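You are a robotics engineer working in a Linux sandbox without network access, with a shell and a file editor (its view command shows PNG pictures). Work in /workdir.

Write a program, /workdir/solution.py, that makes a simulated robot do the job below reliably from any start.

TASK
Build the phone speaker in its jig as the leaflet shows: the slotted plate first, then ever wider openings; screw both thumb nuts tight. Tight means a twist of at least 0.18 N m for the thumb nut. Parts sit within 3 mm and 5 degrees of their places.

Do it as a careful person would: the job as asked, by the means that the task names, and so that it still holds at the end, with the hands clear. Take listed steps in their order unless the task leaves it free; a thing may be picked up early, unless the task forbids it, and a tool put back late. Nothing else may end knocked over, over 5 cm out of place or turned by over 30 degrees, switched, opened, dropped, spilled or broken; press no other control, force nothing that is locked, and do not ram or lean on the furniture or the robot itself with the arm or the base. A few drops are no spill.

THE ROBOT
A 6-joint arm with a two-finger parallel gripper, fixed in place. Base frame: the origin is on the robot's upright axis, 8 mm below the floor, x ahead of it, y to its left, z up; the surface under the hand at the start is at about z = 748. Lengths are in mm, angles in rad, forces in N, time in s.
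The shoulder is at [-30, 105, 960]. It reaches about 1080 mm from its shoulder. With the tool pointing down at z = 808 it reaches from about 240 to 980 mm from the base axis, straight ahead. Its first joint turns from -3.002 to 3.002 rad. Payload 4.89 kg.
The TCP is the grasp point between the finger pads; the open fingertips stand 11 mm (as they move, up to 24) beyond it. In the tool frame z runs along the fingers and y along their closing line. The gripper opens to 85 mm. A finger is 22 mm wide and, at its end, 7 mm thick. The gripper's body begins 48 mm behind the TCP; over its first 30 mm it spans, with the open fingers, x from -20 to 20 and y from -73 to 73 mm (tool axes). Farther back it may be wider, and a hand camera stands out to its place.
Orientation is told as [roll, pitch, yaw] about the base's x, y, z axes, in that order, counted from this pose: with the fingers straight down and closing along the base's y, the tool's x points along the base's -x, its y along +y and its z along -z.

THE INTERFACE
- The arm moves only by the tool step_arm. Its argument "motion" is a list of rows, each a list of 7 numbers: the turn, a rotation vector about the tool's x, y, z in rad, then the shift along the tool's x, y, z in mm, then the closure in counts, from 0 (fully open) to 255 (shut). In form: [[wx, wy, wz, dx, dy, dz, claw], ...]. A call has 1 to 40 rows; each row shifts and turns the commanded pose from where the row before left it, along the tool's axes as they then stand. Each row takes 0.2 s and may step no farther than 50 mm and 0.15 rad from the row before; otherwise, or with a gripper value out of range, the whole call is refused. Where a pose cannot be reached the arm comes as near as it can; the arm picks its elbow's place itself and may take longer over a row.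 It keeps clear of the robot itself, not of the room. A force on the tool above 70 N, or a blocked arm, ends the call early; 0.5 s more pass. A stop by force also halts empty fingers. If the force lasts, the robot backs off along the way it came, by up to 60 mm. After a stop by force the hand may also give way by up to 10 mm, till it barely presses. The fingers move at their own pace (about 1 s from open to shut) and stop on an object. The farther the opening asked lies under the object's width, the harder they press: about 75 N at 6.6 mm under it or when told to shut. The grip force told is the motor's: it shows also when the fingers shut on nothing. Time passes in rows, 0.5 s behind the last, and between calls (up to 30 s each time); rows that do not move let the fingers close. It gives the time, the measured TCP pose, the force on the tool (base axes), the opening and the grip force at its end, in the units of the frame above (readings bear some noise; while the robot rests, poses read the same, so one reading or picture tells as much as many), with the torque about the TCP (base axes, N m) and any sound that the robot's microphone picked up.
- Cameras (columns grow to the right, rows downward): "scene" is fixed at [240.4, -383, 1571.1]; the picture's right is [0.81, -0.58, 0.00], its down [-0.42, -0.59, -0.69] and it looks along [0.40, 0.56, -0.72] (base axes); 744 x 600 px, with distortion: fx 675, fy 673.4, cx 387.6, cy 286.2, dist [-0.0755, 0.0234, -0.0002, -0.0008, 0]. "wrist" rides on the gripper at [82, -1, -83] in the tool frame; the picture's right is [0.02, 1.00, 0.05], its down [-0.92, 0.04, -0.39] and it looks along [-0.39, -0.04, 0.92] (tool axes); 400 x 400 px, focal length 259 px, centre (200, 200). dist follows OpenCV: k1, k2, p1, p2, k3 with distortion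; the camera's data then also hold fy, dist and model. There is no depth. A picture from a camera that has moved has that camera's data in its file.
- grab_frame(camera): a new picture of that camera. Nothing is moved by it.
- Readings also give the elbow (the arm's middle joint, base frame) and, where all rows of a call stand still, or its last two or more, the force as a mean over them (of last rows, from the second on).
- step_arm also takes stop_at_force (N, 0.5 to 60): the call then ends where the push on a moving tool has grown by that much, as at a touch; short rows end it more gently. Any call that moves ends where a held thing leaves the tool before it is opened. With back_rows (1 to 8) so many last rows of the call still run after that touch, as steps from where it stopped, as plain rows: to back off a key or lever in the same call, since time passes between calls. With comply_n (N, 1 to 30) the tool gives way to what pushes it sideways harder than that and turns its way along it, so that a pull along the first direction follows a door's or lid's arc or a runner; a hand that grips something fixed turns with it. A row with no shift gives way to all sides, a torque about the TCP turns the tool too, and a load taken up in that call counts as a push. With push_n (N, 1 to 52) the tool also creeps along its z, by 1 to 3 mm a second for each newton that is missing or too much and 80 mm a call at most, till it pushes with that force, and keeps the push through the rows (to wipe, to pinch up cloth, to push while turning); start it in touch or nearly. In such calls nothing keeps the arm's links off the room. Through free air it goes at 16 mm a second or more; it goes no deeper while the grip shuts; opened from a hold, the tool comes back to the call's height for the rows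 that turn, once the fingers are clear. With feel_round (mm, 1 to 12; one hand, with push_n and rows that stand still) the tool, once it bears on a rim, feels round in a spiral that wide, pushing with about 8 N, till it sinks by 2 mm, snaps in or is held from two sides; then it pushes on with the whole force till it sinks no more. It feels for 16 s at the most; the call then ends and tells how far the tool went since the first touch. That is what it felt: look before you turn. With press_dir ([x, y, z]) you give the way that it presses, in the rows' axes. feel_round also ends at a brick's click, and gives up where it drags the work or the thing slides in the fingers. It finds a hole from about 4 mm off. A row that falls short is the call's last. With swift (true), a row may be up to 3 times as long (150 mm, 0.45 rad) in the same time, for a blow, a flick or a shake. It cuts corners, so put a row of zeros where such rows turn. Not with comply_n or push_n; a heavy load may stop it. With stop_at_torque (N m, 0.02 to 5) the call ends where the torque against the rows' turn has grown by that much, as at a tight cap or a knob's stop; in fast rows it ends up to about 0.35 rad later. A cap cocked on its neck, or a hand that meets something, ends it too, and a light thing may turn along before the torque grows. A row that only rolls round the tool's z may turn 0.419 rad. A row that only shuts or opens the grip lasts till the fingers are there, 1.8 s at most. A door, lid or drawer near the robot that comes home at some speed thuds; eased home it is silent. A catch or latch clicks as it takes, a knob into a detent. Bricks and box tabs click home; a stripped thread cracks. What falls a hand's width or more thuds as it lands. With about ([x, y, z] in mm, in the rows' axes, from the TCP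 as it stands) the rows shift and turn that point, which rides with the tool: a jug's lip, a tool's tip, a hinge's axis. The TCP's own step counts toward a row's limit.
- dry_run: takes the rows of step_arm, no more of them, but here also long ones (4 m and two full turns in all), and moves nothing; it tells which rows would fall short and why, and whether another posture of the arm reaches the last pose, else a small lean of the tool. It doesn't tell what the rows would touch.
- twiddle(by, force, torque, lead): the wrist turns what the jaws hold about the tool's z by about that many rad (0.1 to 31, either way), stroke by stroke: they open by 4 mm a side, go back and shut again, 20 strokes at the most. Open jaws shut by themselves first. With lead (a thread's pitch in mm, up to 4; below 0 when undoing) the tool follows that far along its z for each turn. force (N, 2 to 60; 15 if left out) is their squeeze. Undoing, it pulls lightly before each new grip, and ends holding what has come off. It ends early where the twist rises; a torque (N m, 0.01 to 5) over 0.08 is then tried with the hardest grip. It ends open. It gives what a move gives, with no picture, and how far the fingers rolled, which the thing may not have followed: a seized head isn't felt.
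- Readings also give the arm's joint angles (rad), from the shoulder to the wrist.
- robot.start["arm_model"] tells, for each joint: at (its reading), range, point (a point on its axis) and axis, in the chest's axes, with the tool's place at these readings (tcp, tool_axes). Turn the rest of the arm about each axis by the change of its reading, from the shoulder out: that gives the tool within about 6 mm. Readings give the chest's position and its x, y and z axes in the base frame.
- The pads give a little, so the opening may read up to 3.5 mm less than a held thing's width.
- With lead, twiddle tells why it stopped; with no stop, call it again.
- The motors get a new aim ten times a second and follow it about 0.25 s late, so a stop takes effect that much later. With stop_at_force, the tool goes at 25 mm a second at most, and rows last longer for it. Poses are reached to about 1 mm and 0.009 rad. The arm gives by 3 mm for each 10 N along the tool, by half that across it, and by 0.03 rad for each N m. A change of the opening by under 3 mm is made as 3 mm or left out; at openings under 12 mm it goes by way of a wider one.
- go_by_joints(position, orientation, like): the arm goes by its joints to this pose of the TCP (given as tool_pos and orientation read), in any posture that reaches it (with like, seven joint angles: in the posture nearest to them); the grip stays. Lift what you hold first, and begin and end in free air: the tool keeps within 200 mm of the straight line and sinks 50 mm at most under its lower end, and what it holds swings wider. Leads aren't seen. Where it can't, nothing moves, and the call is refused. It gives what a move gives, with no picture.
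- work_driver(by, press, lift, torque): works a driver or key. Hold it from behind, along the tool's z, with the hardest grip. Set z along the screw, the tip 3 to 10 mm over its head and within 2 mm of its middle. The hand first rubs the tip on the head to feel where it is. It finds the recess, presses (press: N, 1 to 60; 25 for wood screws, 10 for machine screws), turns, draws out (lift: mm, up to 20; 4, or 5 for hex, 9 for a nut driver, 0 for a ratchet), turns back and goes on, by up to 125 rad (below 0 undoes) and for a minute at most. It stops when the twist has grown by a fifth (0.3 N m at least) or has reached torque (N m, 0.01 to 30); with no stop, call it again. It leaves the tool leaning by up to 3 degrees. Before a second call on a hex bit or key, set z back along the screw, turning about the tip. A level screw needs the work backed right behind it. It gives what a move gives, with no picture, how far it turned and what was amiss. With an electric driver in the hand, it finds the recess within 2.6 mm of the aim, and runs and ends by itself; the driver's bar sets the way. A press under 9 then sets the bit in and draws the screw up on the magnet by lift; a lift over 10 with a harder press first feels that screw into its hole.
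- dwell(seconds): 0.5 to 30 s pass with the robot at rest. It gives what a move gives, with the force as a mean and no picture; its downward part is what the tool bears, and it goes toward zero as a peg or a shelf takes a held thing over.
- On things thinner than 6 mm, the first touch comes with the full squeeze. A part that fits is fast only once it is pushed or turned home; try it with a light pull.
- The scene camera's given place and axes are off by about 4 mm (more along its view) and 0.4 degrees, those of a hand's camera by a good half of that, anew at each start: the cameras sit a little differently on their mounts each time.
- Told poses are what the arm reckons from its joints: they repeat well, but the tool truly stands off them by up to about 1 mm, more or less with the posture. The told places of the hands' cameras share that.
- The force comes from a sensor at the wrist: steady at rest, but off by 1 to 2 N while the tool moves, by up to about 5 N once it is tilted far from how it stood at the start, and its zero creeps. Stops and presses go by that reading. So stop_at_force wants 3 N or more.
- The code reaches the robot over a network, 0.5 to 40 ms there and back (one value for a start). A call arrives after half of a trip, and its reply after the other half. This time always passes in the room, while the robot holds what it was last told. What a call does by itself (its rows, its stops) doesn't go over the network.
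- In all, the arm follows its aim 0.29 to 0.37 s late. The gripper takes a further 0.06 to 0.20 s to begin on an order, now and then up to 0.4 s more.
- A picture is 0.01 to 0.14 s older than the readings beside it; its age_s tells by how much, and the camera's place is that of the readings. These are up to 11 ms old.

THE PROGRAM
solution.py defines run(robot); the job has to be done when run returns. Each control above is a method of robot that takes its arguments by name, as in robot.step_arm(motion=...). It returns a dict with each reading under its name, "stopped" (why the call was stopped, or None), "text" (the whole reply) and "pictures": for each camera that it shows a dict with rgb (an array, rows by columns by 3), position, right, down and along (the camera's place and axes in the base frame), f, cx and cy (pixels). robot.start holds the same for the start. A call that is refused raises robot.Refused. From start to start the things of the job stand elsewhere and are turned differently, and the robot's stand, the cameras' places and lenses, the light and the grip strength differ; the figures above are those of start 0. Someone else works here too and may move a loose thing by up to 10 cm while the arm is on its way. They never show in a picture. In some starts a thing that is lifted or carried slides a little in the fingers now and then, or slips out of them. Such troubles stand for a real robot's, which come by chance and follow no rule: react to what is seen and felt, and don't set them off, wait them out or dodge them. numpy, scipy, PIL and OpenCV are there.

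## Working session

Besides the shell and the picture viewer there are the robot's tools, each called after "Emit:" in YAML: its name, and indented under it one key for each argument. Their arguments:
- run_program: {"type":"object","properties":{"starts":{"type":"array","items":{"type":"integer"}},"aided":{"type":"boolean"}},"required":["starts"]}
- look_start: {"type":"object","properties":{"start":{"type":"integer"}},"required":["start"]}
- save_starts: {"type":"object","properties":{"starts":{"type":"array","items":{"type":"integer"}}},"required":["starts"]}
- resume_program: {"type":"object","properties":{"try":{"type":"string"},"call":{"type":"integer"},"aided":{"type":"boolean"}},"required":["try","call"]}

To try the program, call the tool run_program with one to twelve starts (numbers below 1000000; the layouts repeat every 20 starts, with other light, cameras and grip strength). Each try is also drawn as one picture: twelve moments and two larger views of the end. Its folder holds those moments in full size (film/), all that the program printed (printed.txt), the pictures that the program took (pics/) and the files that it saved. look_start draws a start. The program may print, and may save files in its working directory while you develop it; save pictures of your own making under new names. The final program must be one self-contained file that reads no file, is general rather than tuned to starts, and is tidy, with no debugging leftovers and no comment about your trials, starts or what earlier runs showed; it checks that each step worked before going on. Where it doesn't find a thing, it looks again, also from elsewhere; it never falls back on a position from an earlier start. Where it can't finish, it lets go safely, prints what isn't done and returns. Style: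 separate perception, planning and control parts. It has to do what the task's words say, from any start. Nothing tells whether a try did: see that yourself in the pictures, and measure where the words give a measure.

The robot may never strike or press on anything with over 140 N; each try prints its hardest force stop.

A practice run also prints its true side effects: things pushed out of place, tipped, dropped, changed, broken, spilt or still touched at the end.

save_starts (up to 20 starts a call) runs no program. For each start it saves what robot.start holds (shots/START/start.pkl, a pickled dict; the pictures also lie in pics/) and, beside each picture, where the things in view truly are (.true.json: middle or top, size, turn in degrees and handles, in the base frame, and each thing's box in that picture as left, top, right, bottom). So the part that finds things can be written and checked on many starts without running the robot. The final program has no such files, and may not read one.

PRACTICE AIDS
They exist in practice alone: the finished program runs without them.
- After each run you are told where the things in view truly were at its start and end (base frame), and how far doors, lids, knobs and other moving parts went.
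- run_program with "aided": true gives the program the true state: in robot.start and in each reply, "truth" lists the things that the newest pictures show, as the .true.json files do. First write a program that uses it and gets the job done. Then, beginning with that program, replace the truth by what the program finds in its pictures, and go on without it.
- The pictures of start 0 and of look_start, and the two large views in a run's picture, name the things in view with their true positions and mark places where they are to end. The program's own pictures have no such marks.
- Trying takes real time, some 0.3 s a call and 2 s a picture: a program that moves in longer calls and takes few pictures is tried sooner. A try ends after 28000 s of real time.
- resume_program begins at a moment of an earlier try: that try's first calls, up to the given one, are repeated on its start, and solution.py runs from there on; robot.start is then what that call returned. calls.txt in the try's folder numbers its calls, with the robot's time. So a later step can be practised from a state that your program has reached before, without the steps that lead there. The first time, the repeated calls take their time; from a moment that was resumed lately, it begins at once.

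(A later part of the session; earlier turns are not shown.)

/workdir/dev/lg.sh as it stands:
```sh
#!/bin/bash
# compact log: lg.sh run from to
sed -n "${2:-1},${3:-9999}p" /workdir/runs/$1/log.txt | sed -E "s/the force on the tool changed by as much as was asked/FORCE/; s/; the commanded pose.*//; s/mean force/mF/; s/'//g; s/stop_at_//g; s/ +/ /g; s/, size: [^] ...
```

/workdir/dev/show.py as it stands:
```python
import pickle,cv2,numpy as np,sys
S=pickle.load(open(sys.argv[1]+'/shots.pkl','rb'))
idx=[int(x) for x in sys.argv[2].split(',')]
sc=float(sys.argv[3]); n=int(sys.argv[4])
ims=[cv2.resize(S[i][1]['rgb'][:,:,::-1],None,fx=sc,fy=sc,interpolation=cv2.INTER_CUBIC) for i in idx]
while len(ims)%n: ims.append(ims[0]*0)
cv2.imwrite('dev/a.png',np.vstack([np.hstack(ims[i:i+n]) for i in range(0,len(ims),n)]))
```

```bash
cd /workdir; grep -l crack runs/012*/log.txt; dev/lg.sh 012_start102 243 322 210 | grep -v ">> refit\|measure_stud\|search\|find_stud"; python dev/show.py runs/012_start102 37,38,42,43,49,50,52,53 1.0 4
```

```text
 #133 t194.5 step18 p[695.5,-126.4,992.7] o[0.0,0.145,-0.106] F[-0.1,-0.3,-0.5] T[0.03,0.0,-0.01] w84.8 g0.1 mF: [-0.05,-0.13,-0.26]
 #134 shot 36 wrist
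>> pick [<horn plate 4 [ 790.74 -336.55 768.28] rv[-0.16 0.05] yaw 79.29 s0.99>]
<< choose_grasp <grasp [ 790.74 -336.55 768.28] rv[ 0.16 -0.05] yaw -100.71 w55.1 o67.1 d11.9 c0.0> 
 #135 t200.8 step17 p[803.7,-296.3,912.2] o[-0.009,0.005,1.413] F[-0.3,0.5,0.6] T[-0.09,-0.04,0.0] w66.7 g0.1 mF: [-0.06,0.18,0.4]
 #136 shot 37 wrist
<< refit <horn plate 4 [ 792.87 -338.38 767.03] rv[1.54 1.48] yaw 79.11 s0.71> 
<< choose_grasp <grasp [ 792.87 -338.38 767.03] rv[-1.54 -1.48] yaw -100.89 w55.1 o67.1 d11.9 c0.0> 
 #137 t203.2 step8 p[799.3,-343.7,812.2] o[0.019,0.03,1.412] F[1.0,-0.3,0.8] T[0.03,0.14,0.0] w66.7 g0.2 
 #138 shot 38 wrist
<< refit <horn plate 4 [ 792.47 -338.5 765.91] rv[-0.18 0.7 ] yaw 79.20 s0.88> 
 #139 t205.6 step9 {force: 5} p[798.2,-344.1,781.0] o[-0.004,0.019,1.412] F[-0.2,-0.1,0.3] T[0.01,-0.01,-0.01] w66.7 g0.0 stopped in row 9: FORCE
!! pick FAILED something is in the fingers way
 #140 t209.5 step16 p[627.3,-92.2,890.3] o[-0.002,-0.004,1.43] F[0.4,0.2,0.1] T[-0.03,0.06,-0.01] w66.7 g0.1 
 #141 shot 39 wrist
 #142 t213.5 step18 p[840.5,-330.7,988.9] o[-0.002,0.127,-0.025] F[0.4,0.5,0.5] T[-0.07,0.07,0.01] w84.8 g0.2 out of reach,approached as far as the arm can: row 16 (row 16: joint 3 at its end (1 is at the shoul
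 #143 shot 40 wrist
 #144 t217.7 step8 p[707.1,-356.3,986.0] o[0.002,0.131,-0.025] F[0.6,0.6,0.1] T[-0.09,0.09,0.0] w84.8 g0.0 mF: [-0.05,0.41,-0.09]
 #145 shot 41 wrist
>> pick [<horn plate 4 [ 794.42 -346.27 771.4 ] rv[-2.18 2.79] yaw 60.90 s0.72>]
<< choose_grasp <grasp [ 794.42 -346.27 771.4 ] rv[ 2.18 -2.79] yaw -119.10 w55.1 o67.1 d11.9 c0.0> 
 #146 t223.6 step15 p[795.3,-291.7,909.3] o[-0.014,-0.009,1.174] F[0.1,0.3,-0.4] T[-0.05,0.01,0.0] w66.7 g0.1 mF: [0.17,0.39,-0.34]
 #147 shot 42 wrist
<< refit <horn plate 4 [ 797.69 -346.53 767.21] rv[-3.78 1.22] yaw 62.00 s0.66> 
<< choose_grasp <grasp [ 779.59 -336.94 765.86] rv[ 3.78 -1.22] yaw -118.00 w14.1 o26.1 d11.9 c3.0> 
 #148 t226.6 step8 p[760.5,-325.2,810.4] o[-0.084,0.01,1.19] F[0.3,0.5,0.1] T[-0.08,0.06,0.0] w25.9 g0.1 
 #149 shot 43 wrist
<< refit <horn plate 4 [ 797.62 -346.67 765.72] rv[0.15 0.46] yaw 62.01 s0.77> 
 #150 t228.7 step9 {force: 5} p[763.0,-326.6,788.2] o[-0.042,0.001,1.19] F[1.3,0.4,1.3] T[-0.08,0.21,-0.01] w25.9 g0.0 stopped in row 8: FORCE
!! pick FAILED something is in the fingers way
 #151 t232.4 step15 p[627.3,-92.7,892.1] o[0.009,0.001,1.436] F[0.4,-0.2,0.6] T[0.02,0.06,0.01] w25.9 g0.0 
 #152 shot 44 wrist
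 #153 t236.2 step18 p[839.6,-330.5,984.4] o[0.002,0.14,0.024] F[0.2,-0.3,-0.4] T[0.05,0.05,-0.02] w85.3 g0.1 out of reach,approached as far as the arm can: row 15 (row 15: joint 3 at its end (1 is at the should
 #154 shot 45 wrist
 #155 t240.5 step8 p[703.5,-354.5,983.1] o[0.002,0.14,0.024] F[0.1,0.1,0.6] T[-0.01,0.02,-0.01] w85.3 g0.1 mF: [-0.19,-0.33,0.3]
 #156 shot 46 wrist
 #157 t245.2 step11 p[697.1,-117.6,984.3] o[0.002,0.14,0.024] F[0.6,0.2,0.0] T[-0.05,0.1,0.0] w85.3 g0.0 mF: [0.62,0.53,-0.26]
 #158 shot 47 wrist
 #159 t251.3 step17 p[706.9,-560.2,982.1] o[0.0,0.138,0.024] F[0.0,-0.3,0.7] T[0.04,0.0,-0.03] w85.3 g0.0 mF: [-0.13,0.03,1.04]
 #160 shot 48 wrist
>> pick [<horn plate 4 [ 793.21 -352.78 773.26] rv[0.68 2.37] yaw 61.85 s0.77>]
<< choose_grasp <grasp [ 793.21 -352.78 773.26] rv[-0.68 -2.37] yaw -118.15 w55.1 o67.1 d11.9 c0.0> 
 #161 t257.2 step15 p[785.8,-291.4,908.1] o[-0.01,-0.004,1.246] F[0.8,-0.1,0.3] T[0.02,0.11,0.0] w67.2 g0.0 mF: [0.75,0.13,0.23]
 #162 shot 49 wrist
<< refit <horn plate 4 [ 797.58 -346.44 767.11] rv[-2.92 1.13] yaw 62.04 s0.64> 
<< choose_grasp <grasp [ 802.21 -337.73 766.91] rv[ 2.92 -1.13] yaw -117.96 w55.1 o61.1 d11.9 c2.2> 
 #163 t259.8 step8 p[775.5,-318.3,803.6] o[-0.057,0.014,1.246] F[0.5,0.2,0.2] T[-0.04,0.08,0.0] w61.3 g0.0 
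 #164 shot 50 wrist
<< refit <horn plate 4 [ 797.77 -346.37 765.18] rv[-1.1 0.41] yaw 62.05 s0.81> 
 #165 t262.2 step9 {force: 5} p[777.5,-318.5,769.2] o[-0.03,0.004,1.246] F[0.8,-0.1,1.6] T[0.0,0.11,0.0] w61.3 g0.1 stopped in row 9: FORCE
 #166 t263.3 step2 p[802.3,-338.0,772.7] o[-0.017,0.01,1.082] F[0.4,0.4,0.8] T[-0.07,0.06,0.0] w61.3 g0.0 
 #167 t264.6 step1 p[802.3,-337.9,772.6] o[-0.019,0.01,1.082] F[0.4,-0.2,0.9] T[-0.01,0.03,-0.01] w48.1 g0.1 mF: [0.51,0.12,0.85]
 #168 t265.9 step1 p[802.3,-338.0,772.7] o[-0.019,0.01,1.082] F[0.0,0.3,0.7] T[-0.04,0.01,0.0] w61.3 g0.0 mF: [0.28,0.1,0.63]
!! pick FAILED the fingers did not close on the horn plate 4
 #169 t269.8 step16 p[627.8,-92.4,889.8] o[0.003,0.0,1.433] F[0.3,-0.2,0.4] T[0.04,0.04,0.01] w61.3 g0.0 
 #170 shot 51 wrist
```

View /workdir/dev/a.png

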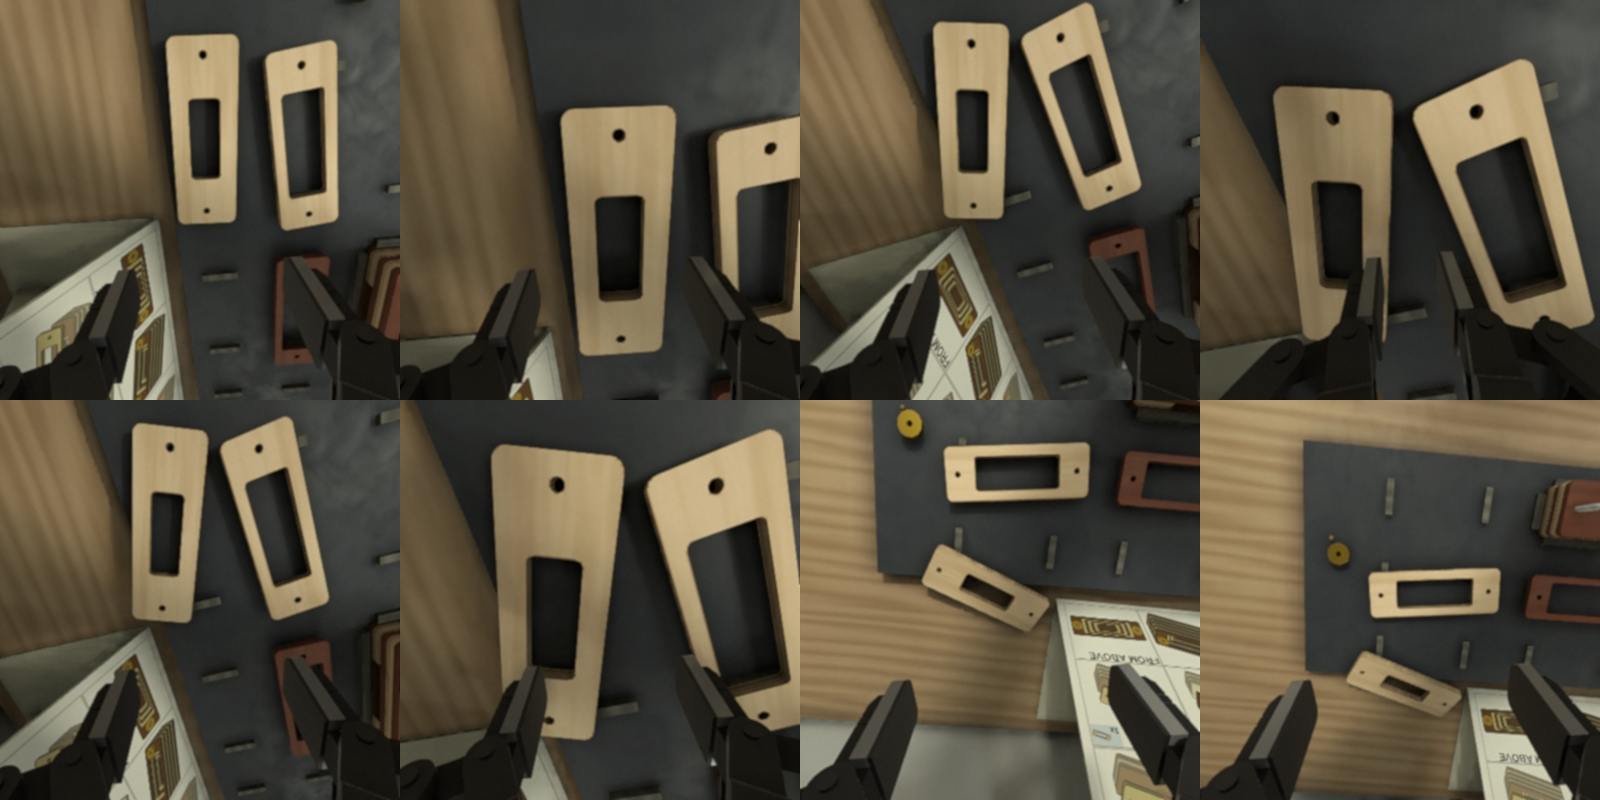

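```bash
cd /workdir; wc -l src/*.py dev/wrap.py; cat src/a_head.py src/b_models.py
```

```text
   83 src/a_head.py
  124 src/b_models.py
  352 src/c_percept.py
  192 src/d_plan.py
   92 src/e_arm.py
  342 src/f_task.py
   65 dev/wrap.py
 1250 total
"""Builds the phone speaker in its jig: slotted plate, seven horn plates, two thumb nuts.

Lengths are in mm, angles in rad and forces in N. The file has four parts:
models (the kit and the gripper), perception, planning and control.
"""
from contextlib import suppress
from dataclasses import dataclass, field, replace
from itertools import combinations, product

import cv2
import numpy as np
from scipy import fft, ndimage
from scipy.spatial.transform import Rotation

# ======================================================================================
# Models
# ======================================================================================

UP = np.array([0.0, 0.0, 1.0])
FINGERS_DOWN = np.diag([-1.0, 1.0, -1.0])


def rotation(vector):
    return Rotation.from_rotvec(np.asarray(vector, float)).as_matrix()


def rotation_vector(matrix):
    return Rotation.from_matrix(matrix).as_rotvec()


def unit(vectors):
    return vectors / np.maximum(np.linalg.norm(vectors, axis=-1, keepdims=True), 1e-9)


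def wrap(angle, period=2 * np.pi):
    return (angle + period / 2) % period - period / 2


@dataclass(frozen=True)
class Pose:
    """A frame: its axes as the columns of R and its origin p."""
    R: np.ndarray = field(default_factory=lambda: np.eye(3))
    p: np.ndarray = field(default_factory=lambda: np.zeros(3))

    @staticmethod
    def level(p, yaw):
        return Pose(rotation(yaw * UP), np.array(p, float))

    def __matmul__(self, other):
        return Pose(self.R @ other.R, self.R @ other.p + self.p)

    def inverse(self):
        return Pose(self.R.T, -self.R.T @ self.p)

    def apply(self, points):
        return np.asarray(points, float) @ self.R.T + self.p

    def local(self, points):
        return (np.asarray(points, float) - self.p) @ self.R

    def shifted(self, x=0.0, y=0.0, z=0.0):
        """Moved along its own axes."""
        return Pose(self.R, self.apply([x, y, z]))

    def raised(self, height):
        return Pose(self.R, self.p + height * UP)

    def at_height(self, z):
        return self.raised(z - self.p[2])

    def turned(self, angle):
        """Turned about its own z."""
        return Pose(self.R @ rotation(angle * UP), self.p)

    @property
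    def yaw(self):
        return float(np.arctan2(self.R[1, 0], self.R[0, 0]))

    @property
    def tilt(self):
        return float(np.arccos(min(1.0, abs(self.R[2, 2]))))


# The kit's drawing. Each kit is larger or smaller by one factor, which is measured.
PLATE_LENGTH, PLATE_WIDTH, CORNER_RADIUS = 160.0, 55.9, 6.4
STUD_OFFSET, STUD_HEIGHT, STUD_RADIUS, STUD_END_RADIUS, HOLE_RADIUS = 66.9, 82.3, 3.0, 2.05, 3.25
NUT_RADIUS, NUT_HEIGHT, NUT_BORE_RADIUS, THREAD_PITCH = 12.7, 14.0, 3.3, 1.0
NOTCH = [(40.9, 28.0), (40.9, 0.0), (17.7, 0.0), (17.7, -11.9)]
BOARD_THICKNESS, RISER_HEIGHT = 20.0, 7.1
USUAL_SCALE = 0.965


def polygon_edge(corners, spacing=2.5):
    """Rows of (x, y, nx, ny) along a line that has the material on its left."""
    rows = []
    for start, end in zip(np.array(corners[:-1], float), np.array(corners[1:], float)):
        length = np.linalg.norm(end - start)
        along = (end - start) / length
        for distance in np.linspace(1.5, length - 1.5, max(2, round(length / spacing))):
            rows.append([*(start + distance * along), along[1], -along[0]])
    return np.array(rows)


def arc_edge(centre, radius, angles):
    normals = np.stack([np.cos(angles), np.sin(angles)], axis=1)
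    return np.hstack([np.array(centre) + radius * normals, normals])


def circle_edge(centre, radius, count):
    return arc_edge(centre, radius, np.arange(count) * 2 * np.pi / count)


def rounded_edge(length, width, radius):
    a, b = length / 2, width / 2
    half = np.vstack([
        polygon_edge([(a, radius - b), (a, b - radius)]),
        arc_edge((a - radius, b - radius), radius, np.radians([25, 65])),
        polygon_edge([(a - radius, b), (radius - a, b)]),
        arc_edge((radius - a, b - radius), radius, np.radians([115, 155]))])
    return np.vstack([half, -half])


def hollow(edge):
    return edge * [1, 1, -1, -1]


class Shape:
    """The top face of a part, centred on the origin: its outer edge, opening and holes."""
    OUTER, OPENING, HOLES = range(3)

    def __init__(self, name, thickness, face, outer, opening=(), holes=()):
        edges = [np.reshape(edge, (-1, 4)) for edge in (outer, opening, holes)]
        rows = np.vstack(edges)
        self.name, self.thickness = name, thickness
        self.points = np.pad(rows[:, :2], ((0, 0), (0, 1)))
        self.normals = np.pad(rows[:, 2:], ((0, 0), (0, 1)))
        self.section = np.repeat(np.arange(3), [len(edge) for edge in edges])
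        self.face = np.pad(np.array(face, float), ((0, 0), (0, 1)))


def kit_shapes():
    outer = rounded_edge(PLATE_LENGTH, PLATE_WIDTH, CORNER_RADIUS)
    holes = hollow(np.vstack([circle_edge((x, 0), HOLE_RADIUS, 12) for x in (-STUD_OFFSET, STUD_OFFSET)]))
    face = [(x, y) for x in (-74, -67, -60, 60, 67, 74) for y in (-20, -15, -10, 10, 15, 20)]
    notch = polygon_edge(NOTCH + [(-x, y) for x, y in reversed(NOTCH)])
    cut_away = (abs(outer[:, 0]) < NOTCH[0][0] + 1) & (outer[:, 1] > 0)
    plates = [Shape("slotted plate", 12.0, face, outer[~cut_away], notch, holes)]
    for rank in range(7):
        opening = hollow(rounded_edge(31.0 + 12.93 * rank, 14.7 + 4.22 * rank, 3.0))
        plates.append(Shape(f"horn plate {rank + 1}", 9.0, face, outer, opening, holes))
    back = Shape("speaker back", 12.0, face, outer)
    nut = Shape("thumb nut", NUT_HEIGHT, circle_edge((0, 0), 8.0, 12)[:, :2], circle_edge((0, 0), NUT_RADIUS, 40),
                holes=hollow(circle_edge((0, 0), NUT_BORE_RADIUS, 20)))
    return back, plates, Shape("plate", 9.0, face, outer, holes=holes), nut


BACK, PLATES, BLANK, NUT = kit_shapes()
SLOTTED = PLATES[0]


@dataclass(frozen=True)
class Part:
    """A shape at a pose (that of its top face); support is the share of its edges that were seen there."""
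    shape: Shape
    pose: Pose
    scale: float
    support: float = 0.0

    def place(self, points):
        return self.pose.apply(self.scale * np.asarray(points, float))

    @property
    def thickness(self):
        return self.scale * self.shape.thickness


# The gripper, in the tool frame.
FULL_OPENING, FINGER_WIDTH, FINGER_THICKNESS = 85.0, 22.0, 7.0


def fingertip_reach(opening):
    """How far the fingertips stand beyond the TCP: they swing forward on their links as they close."""
    return np.sqrt(57.0 ** 2 - (opening / 2 - 5.0) ** 2) - 32.0


def gripper_blocks(opening):
    """Corner points of convex blocks that enclose the fingers, their links and the gripper's body."""
    inner, tip = opening / 2, fingertip_reach(opening)
    finger = [(x, y, z) for x in (-12, 12)
              for y, z in ((inner, tip + 1), (inner + 9, tip + 1), (inner, tip - 42), (inner + 20, tip - 42))]
    links = [(x, y, z) for x in (-18, 18) for y, z in ((inner + 2, tip - 38), (inner + 28, tip - 38), (8, -66), (75, -66))]
    body = [(x, y, z) for x in (-20, 20) for y in (-45, 45) for z in (-51, -66)]
    return [np.array(block) * [1, side, 1] for block in (finger, links) for side in (-1, 1)] + [np.array(body)]


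def gripper_points(opening):
    """Points spread over the fingers, their links, the gripper's body and the wrist camera."""
    inner, tip = opening / 2, fingertip_reach(opening)
    heights = np.arange(0.0, 100.0, 4.0)
    outer = inner + np.interp(heights, [0, 10, 38, 60], [FINGER_THICKNESS, FINGER_THICKNESS + 1, 17, 31])
    half_widths = np.interp(heights, [38, 60], [FINGER_WIDTH / 2, 20])
    hand = [(share * half_width, side * y, tip - height) for height, edge, half_width in zip(heights, outer, half_widths)
            for share in (-1, -0.5, 0, 0.5, 1) for side in (-1, 1) for y in (edge, inner if height < 60 else 0)]
    camera = product(range(60, 101, 10), range(-20, 21, 10), (-72, -100))
    return np.array([*hand, *camera])
```

```bash
cd /workdir; cat src/c_percept.py
```

```text
# ======================================================================================
# Perception
# ======================================================================================

SURE, LIKELY = 0.72, 0.55
LEVEL = (0.0, 0.0, 0.0, 1e9, 1e9, 0.0)
LEVEL_AND_UNTURNED = (0.0, 0.0, 0.0, 1e9, 1e9, 1e9)
SLIDING = (0.0, 0.0, 1e9, 1e9, 1e9, 1e9)


class View:
    """A picture with its camera. For the wrist camera, the pixels that show the gripper are masked."""

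    def __init__(self, picture, tool=None, opening=FULL_OPENING, correction=Pose()):
        axes = np.stack([picture[name] for name in ("right", "down", "along")], axis=1)
        self.told = Pose(rotation(rotation_vector(axes)), np.array(picture["position"], float))
        self.camera = self.told @ correction
        self.tool = tool
        self.focal = np.array([picture["f"], picture.get("fy") or picture["f"]])
        self.centre = np.array([picture["cx"], picture["cy"]]) - 0.5
        self.distortion = picture.get("dist")
        self.image = cv2.GaussianBlur(np.asarray(picture["rgb"], np.float32), (0, 0), 0.6)
        self.clear = np.zeros(self.image.shape[:2], np.uint8)
        self.clear[2:-2, 2:-2] = 1
        if tool is not None:
            for block in gripper_blocks(opening):
                corners = self.project(tool.apply(block)).round().astype(np.int32)
                cv2.fillConvexPoly(self.clear, cv2.convexHull(corners), 0)

    def project(self, points):
        local = self.camera.local(points)
        xy = np.clip(local[..., :2] / np.maximum(local[..., 2:], 1e-3), -5, 5)
        if self.distortion is not None:
            k1, k2, p1, p2, k3 = self.distortion
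            x, y = xy[..., 0], xy[..., 1]
            r2 = x * x + y * y
            radial = 1 + r2 * (k1 + r2 * (k2 + r2 * k3))
            bent = np.stack([x * radial + 2 * p1 * x * y + p2 * (r2 + 2 * x * x),
                             y * radial + p1 * (r2 + 2 * y * y) + 2 * p2 * x * y], axis=-1)
            xy = np.where(r2[..., None] < 1.0, bent, xy)
        return xy * self.focal + self.centre

    def rays(self, pixels):
        xy = (np.asarray(pixels, float) - self.centre) / self.focal
        return unit(np.concatenate([xy, np.ones_like(xy[..., :1])], axis=-1)) @ self.camera.R.T

    def shows(self, pixels):
        index = np.clip(pixels.round().astype(int), 0, np.array(self.clear.shape[::-1]) - 1)
        return self.clear[index[..., 1], index[..., 0]] > 0

    def colours(self, pixels):
        grid = np.asarray(pixels, np.float32).reshape(-1, pixels.shape[-2], 2)
        values = cv2.remap(self.image, grid, None, cv2.INTER_CUBIC, borderMode=cv2.BORDER_REPLICATE)
        return np.maximum(values, 0).reshape(*pixels.shape[:-1], 3)


def colour_distance(colours, reference):
    """Difference of colours in which hue counts for more than shade."""
    ratio = np.log((colours + 8.0) / (reference + 8.0))
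    shade = ratio.mean(axis=-1)
    return np.hypot(shade, 2.0 * np.linalg.norm(ratio - shade[..., None], axis=-1))


class EdgeMap:
    """The edges of a view, laid onto a level plane, for finding parts whose place is unknown."""
    CELL = 1.5

    def __init__(self, view, centre, radius):
        steps = np.arange(-radius, radius, self.CELL)
        self.origin = np.array(centre, float) - [radius, radius, 0]
        x, y = np.meshgrid(centre[0] + steps, centre[1] + steps)
        pixels = view.project(np.stack([x, y, np.full_like(x, centre[2])], axis=-1))
        self.seen = ndimage.binary_erosion(view.shows(pixels), iterations=2)
        self.image = view.colours(pixels)
        smooth = cv2.GaussianBlur(np.log(self.image + 20.0), (0, 0), 0.7)
        gradient = (cv2.Sobel(smooth, cv2.CV_32F, 1, 0) + 1j * cv2.Sobel(smooth, cv2.CV_32F, 0, 1)) / 8
        doubled = (gradient ** 2).sum(axis=-1)
        self.field = (doubled / (abs(doubled) + 0.08 ** 2) * self.seen).astype(np.complex64)

    def outlines(self, shape, scale, count, yaws=np.radians(np.arange(0, 180, 2.0))):
        """The poses at which the shape's outer edge and holes fit best, with their scores."""
        keep = shape.section != Shape.OPENING
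        points = (shape.points[keep, 0] + 1j * shape.points[keep, 1]) * scale / self.CELL
        normals = shape.normals[keep, 0] + 1j * shape.normals[keep, 1]
        size = [fft.next_fast_len(n + int(abs(points).max())) for n in self.field.shape]
        spectrum = fft.fft2(self.field, size)
        best, best_yaw = np.full(size, -1.0, np.float32), np.zeros(size, np.float32)
        for yaw in yaws:
            turn = np.exp(1j * yaw)
            cells = np.round(points * turn)
            template = np.zeros(size, np.complex64)
            np.add.at(template, (cells.imag.astype(int), cells.real.astype(int)), (normals * turn) ** 2)
            score = fft.ifft2(spectrum * fft.fft2(template).conj()).real / len(points)
            best_yaw[score > best] = yaw
            best = np.maximum(best, score)
        best = best[:self.field.shape[0], :self.field.shape[1]]
        rows, columns = np.nonzero((best == ndimage.maximum_filter(best, 15)) & (best > 0.2))
        order = np.argsort(-best[rows, columns])[:count]
        return [(Pose.level(self.origin + self.CELL * np.array([column, row, 0]), best_yaw[row, column]),
                 float(best[row, column])) for row, column in zip(rows[order], columns[order])]


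@dataclass
class EdgeMatch:
    """For the edge points of a part that a view shows: where the picture has them, and how clearly."""
    index: np.ndarray
    pixels: np.ndarray
    normals: np.ndarray
    offset: np.ndarray
    weight: np.ndarray


def match_edges(view, part, reach):
    """Looks across each edge, up to `reach` mm either way, for the place where the face's colour ends."""
    points = part.place(part.shape.points)
    outward = part.shape.normals @ part.pose.R.T
    pixels = view.project(points)
    index = np.nonzero(view.shows(pixels))[0]
    face = view.project(part.place(part.shape.face))
    face = face[view.shows(face)]
    if len(index) < 12 or len(face) < 4:
        return None
    points, outward, pixels = points[index], outward[index], pixels[index]
    tangents = unit(view.project(points + 0.2 * np.cross(part.pose.R[:, 2], outward)) - pixels)
    normals = tangents[:, ::-1] * [1, -1]
    normals *= np.sign(((view.project(points + 0.2 * outward) - pixels) * normals).sum(axis=1))[:, None]

    sight = view.camera.p - points
    spread = np.clip(reach * view.focal[0] / np.linalg.norm(sight, axis=1), 1.5, 30.0)
    steps = np.arange(-2 * np.ceil(spread.max()) - 6, 2 * np.ceil(spread.max()) + 7) / 2
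    profile = view.colours(pixels[:, None] + steps[None, :, None] * normals[:, None])
    colour = np.median(view.colours(face), axis=0)
    slope = np.linalg.norm(np.roll(profile, -1, 1) - np.roll(profile, 1, 1), axis=-1) / (np.linalg.norm(colour) + 20)
    likeness = 1 / (1 + (colour_distance(np.roll(profile, 4, 1), colour) / 0.35) ** 2)
    clarity = slope ** 2 / (slope ** 2 + 0.08 ** 2) * likeness
    distance = abs(steps) / spread[:, None]
    peaks = (slope >= np.roll(slope, 1, 1)) & (slope > np.roll(slope, -1, 1)) & (distance <= 1)
    score = clarity * peaks * (1 - 0.4 * distance ** 2)
    rows, best = np.arange(len(index)), np.clip(score.argmax(axis=1), 2, len(steps) - 3)
    before, top, after = (slope[rows, best + k] for k in (-2, 0, 2))
    offset = steps[best] + np.clip(0.5 * (after - before) / np.maximum(2 * top - before - after, 1e-6), -0.5, 0.5)
    weight = np.where(score[rows, best] > 0, clarity[rows, best], 0.0)
    return EdgeMatch(index, pixels + offset[:, None] * normals, normals, offset, weight)


def edge_equations(view, part, match, tolerance):
    """Residuals in pixels, robust weights, and the derivatives by the part's pose, its scale and the camera's pose."""
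    points = part.place(part.shape.points[match.index])
    local = view.camera.local(points)
    residual = ((view.project(points) - match.pixels) * match.normals).sum(axis=1)
    across = match.normals * view.focal / local[:, 2:]
    by_local = np.column_stack([across, -(across * local[:, :2]).sum(axis=1) / local[:, 2]])
    by_point = by_local @ view.camera.R.T
    arm = points - part.pose.p
    by_pose = np.hstack([by_point, np.cross(arm, by_point)])
    by_scale = (by_point * arm).sum(axis=1) / part.scale
    by_camera = -np.hstack([by_local, np.cross(local, by_local)])
    outward = part.shape.normals[match.index] @ part.pose.R.T
    wall_in_view = (outward * (view.camera.p - points)).sum(axis=1) > 0
    soft = np.maximum(0.35, tolerance * view.focal[0] / local[:, 2])
    weight = match.weight * np.where(wall_in_view, 0.5, 1.0) / (1 + (residual / soft) ** 2) ** 2
    return residual, weight, by_pose, by_scale, by_camera


def nudged(pose, step):
    return Pose(rotation(step[3:6]) @ pose.R, pose.p + step[:3])


def edge_support(views, part):
    """The share of the part's edges in view that the pictures bear out, with each kind of edge counting alike."""
    found, shown = np.zeros(3), np.zeros(3)
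    for view in views:
        match = match_edges(view, part, 0.8)
        if match is not None:
            limit = max(0.9, 0.55 * view.focal[0] / np.linalg.norm(view.camera.p - part.pose.p))
            section = part.shape.section[match.index]
            found += np.bincount(section, (abs(match.offset) < limit) & (match.weight > 0.15), 3)
            shown += np.bincount(section, minlength=3)
    needed = 0.5 * np.bincount(part.shape.section, minlength=3)
    return float(np.average(found / np.maximum(np.maximum(shown, needed), 1), weights=(needed > 0) * [2, 2, 1]))


def fit_part(views, part, reaches=(6.0, 4.0, 2.0, 1.0, 0.8), stiffness=(0.0, 0.0, 0.0, 20.0, 20.0, 0.0)):
    """Pulls the part onto the edges in the views; `stiffness` holds it to its first pose, axis by axis."""
    start, prior = part.pose, np.diag(np.array(stiffness) + [1e-3, 1e-3, 1e-3, 1.0, 1.0, 1.0])
    for reach in reaches:
        matches = [(view, match_edges(view, part, reach)) for view in views]
        for tolerance in (reach, reach / 2, reach / 3, reach / 4):
            drift = np.concatenate([part.pose.p - start.p, rotation_vector(part.pose.R @ start.R.T)])
            normal, pull = prior.copy(), prior @ drift
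            for view, match in matches:
                if match is not None:
                    residual, weight, by_pose, _, _ = edge_equations(view, part, match, tolerance)
                    normal += (by_pose.T * weight) @ by_pose
                    pull += (by_pose.T * weight) @ residual
            part = replace(part, pose=nudged(part.pose, -np.linalg.solve(normal, pull)))
    return replace(part, support=edge_support(views, part))


def calibrate(views, parts, correction):
    """Fits all parts to all wrist views at once, along with the kit's scale and the camera's seat on its bracket.

    The unknowns are, in this order: the camera's correction, the scale, a widening of all faces by blur,
    each part's pose, and for each view how far the arm truly stood off its told place.
    """
    first_view = 8 + 6 * len(parts)
    sigma = np.concatenate([[2.5] * 3, [0.006] * 3, [1.0, 0.3], ([100.0] * 3 + [1.0] * 3) * len(parts),
                            [0.25] * (3 * len(views))])
    prior = (0.6 / sigma) ** 2
    blur, stand_off = 0.0, np.zeros((len(views), 3))
    for reach in (7.0, 5.0, 3.0, 2.0, 1.0, 0.8):
        matches = [(v, k, match_edges(view, part, reach)) for v, view in enumerate(views)
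                   for k, part in enumerate(parts) if unit(view.camera.p - part.pose.p)[2] > 0.6]
        for tolerance in (reach, reach / 2, reach / 4):
            state = np.concatenate([correction.p, rotation_vector(correction.R), [0.0, blur],
                                    np.zeros(6 * len(parts)), stand_off.ravel()])
            normal, pull = np.diag(prior), prior * state
            for v, k, match in matches:
                if match is None:
                    continue
                widened = replace(match, pixels=match.pixels - blur * match.normals)
                residual, weight, by_pose, by_scale, by_camera = edge_equations(views[v], parts[k], widened, tolerance)
                rows = np.column_stack([by_camera, by_scale, np.ones(len(weight)), by_pose, -by_pose[:, :3]])
                at = np.r_[0:8, 8 + 6 * k:14 + 6 * k, first_view + 3 * v:first_view + 3 * v + 3]
                normal[np.ix_(at, at)] += (rows.T * weight) @ rows
                pull[at] += (rows.T * weight) @ residual
            step = -np.linalg.solve(normal, pull)
            correction = correction @ Pose(rotation(step[3:6]), step[:3])
            blur += step[7]
            stand_off += step[first_view:].reshape(-1, 3)
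            parts = [replace(part, pose=nudged(part.pose, step[8 + 6 * k:]), scale=part.scale + step[6])
                     for k, part in enumerate(parts)]
            for view, shift in zip(views, stand_off):
                view.camera = Pose(p=shift.copy()) @ view.told @ correction
    return correction, [replace(part, support=edge_support(views, part)) for part in parts]


def identify_plate(views, pose, scale, shapes):
    """Of the given shapes, the one that fits best at about this pose."""
    outline = fit_part(views, Part(BLANK, pose, scale), (6.0, 4.0, 2.0, 1.0))
    guesses = [Part(shape, outline.pose, scale) for shape in shapes]
    if SLOTTED in shapes:
        guesses.append(Part(SLOTTED, outline.pose.turned(np.pi), scale))
    guesses.sort(key=lambda guess: -edge_support(views, guess))
    return max((fit_part(views, guess, (2.0, 1.0, 0.8)) for guess in guesses[:2]), key=lambda part: part.support)


def find_plates(view, centre, radius, scale, shapes=tuple(PLATES)):
    """The plates that a view shows around a place, each in the pose that fits best."""
    found = [identify_plate([view], pose, scale, shapes)
             for pose, _ in EdgeMap(view, centre, radius).outlines(BLANK, scale, 13)]
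    found.sort(key=lambda plate: plate.support)
    return list({plate.shape: plate for plate in found if plate.support > SURE}.values())


def find_nuts(view, centre, radius, scale):
    """The thumb nuts that a view shows lying flat around a place, the clearest first."""
    found = [fit_part([view], Part(NUT, pose, scale), (3.0, 2.0, 1.0, 0.8), LEVEL_AND_UNTURNED)
             for pose, _ in EdgeMap(view, centre, radius).outlines(NUT, scale, 8, yaws=[0.0])]
    return sorted((nut for nut in found if nut.support > SURE and is_brass(face_colour(view, nut))),
                  key=lambda nut: -nut.support)


def fit_nut(views, nut, floors):
    """Refits a nut that lies flat. Its size tells its distance poorly, so it is set on a floor where that fits."""
    nut = fit_part(views[:1], nut, stiffness=LEVEL_AND_UNTURNED)
    camera = views[0].camera.p
    options = []
    for floor in floors:
        position = camera + (nut.pose.p - camera) * (floor + nut.thickness - camera[2]) / (nut.pose.p - camera)[2]
        options.append(fit_part(views, replace(nut, pose=Pose(nut.pose.R, position)), (3.0, 1.5, 0.8), SLIDING))
    best = max(options, key=lambda option: option.support)
    free = fit_part(views, nut, stiffness=LEVEL_AND_UNTURNED)
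    return best if best.support > free.support - 0.15 else free


def face_colour(view, part):
    return np.median(view.colours(view.project(part.place(part.shape.face))), axis=0)


def is_brass(colours):
    red, green, blue = np.moveaxis(colours + 4.0, -1, 0)
    return (green > 0.55 * red) & (green < 1.1 * red) & (blue < 0.55 * green)


def stud_evidence(view, back):
    """The share of both studs' length along which the picture shows something unlike what lies on either side."""
    shares = []
    for side in (-1, 1):
        axis = back.place([side * STUD_OFFSET, 0, 0]) + back.scale * np.linspace(10, STUD_HEIGHT - 2, 20)[:, None] * UP
        across = unit(np.cross(UP, view.camera.p - axis[0]))
        lines = axis + np.arange(-3, 3.1, 0.5)[:, None, None] * across
        left, middle, right = (view.colours(view.project(lines + 6.0 * k * across)) for k in (-1, 0, 1))
        contrast = np.minimum(colour_distance(middle, left), colour_distance(middle, right))
        shares.append(((contrast > 0.25) & view.shows(view.project(lines))).mean(axis=1).max())
    return min(shares)


def centred_on_colour(view, part):
    """The part, slid to where its outline best parts the face's colour from other colours; support tells how well."""
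    shifts = np.array(list(product(np.arange(-20.0, 20.1, 1.0), np.arange(-10.0, 10.1, 1.0), [0.0])))
    colour = face_colour(view, part)
    inside, outside = (np.minimum(2.0 * colour_distance(view.colours(view.project(
        part.place(shifts[:, None] + part.shape.points + gap * part.shape.normals))), colour), 1.0) for gap in (-3, 3))
    score = (outside - inside).mean(axis=1)
    return replace(part, pose=Pose(part.pose.R, part.place(shifts[score.argmax()])), support=float(score.max()))


def find_back(view, centre, radius, scale):
    """The speaker's back: a plate's outline with two studs standing on it. None if the view doesn't show it."""
    guesses = [centred_on_colour(view, Part(BACK, pose, scale))
               for pose, _ in EdgeMap(view, centre, radius).outlines(BACK, scale, 50)]
    found = [fit_part([view], guess, (2.5, 1.5, 1.0), LEVEL) for guess in guesses if guess.support > 0.25]
    found = [replace(back, support=back.support * stud_evidence(view, back)) for back in found]
    return max((back for back in found if back.support > 0.4), key=lambda back: back.support, default=None)


def find_stud(view, tip, scale):
    """The middle of a stud's chamfered end near `tip`, seen from above. None if there is none."""
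    steps = np.arange(-5.0, 5.05, 0.1)
    centres = tip + np.stack([*np.meshgrid(steps, steps), np.zeros((len(steps),) * 2)], axis=-1).reshape(-1, 1, 3)
    ring = np.pad(circle_edge((0, 0), 1.0, 32)[:, :2], ((0, 0), (0, 1)))
    score = 0.0
    for radius in (STUD_END_RADIUS, STUD_RADIUS):
        inner, outer = (view.colours(view.project(centres + (scale * radius + gap) * ring)) for gap in (-0.4, 0.4))
        score += np.sqrt(colour_distance(inner, outer)).mean(axis=1) / 2
    return centres[score.argmax(), 0] if score.max() > 1.3 * np.median(score) else None


def clutter(view, lines):
    """The share of these short lines on which the picture shows something lighter or darker than the ground."""
    shade = np.log(view.colours(view.project(lines)).mean(axis=-1) + 8.0)
    return float((abs(shade - np.median(shade, axis=1, keepdims=True)).max(axis=1) > 0.3).mean())


def size_factor(sightings):
    """How much larger the plates are than was assumed, from (view, plate) pairs that show them from several places."""
    factors = []
    for (view_a, a), (view_b, b) in combinations(sightings, 2):
        baseline = view_b.camera.p - view_a.camera.p
        if a.shape is b.shape and np.linalg.norm(baseline) > 150:
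            apparent = baseline + a.pose.p - b.pose.p
            factors.append(baseline @ apparent / (apparent @ apparent))
    return float(np.median(factors)) if factors else 1.0


def resized(view, part, factor):
    """The part that looks the same in this view but is larger, and so farther away, by a factor."""
    position = view.camera.p + factor * (part.pose.p - view.camera.p)
    return replace(part, pose=Pose(part.pose.R, position), scale=factor * part.scale)
```

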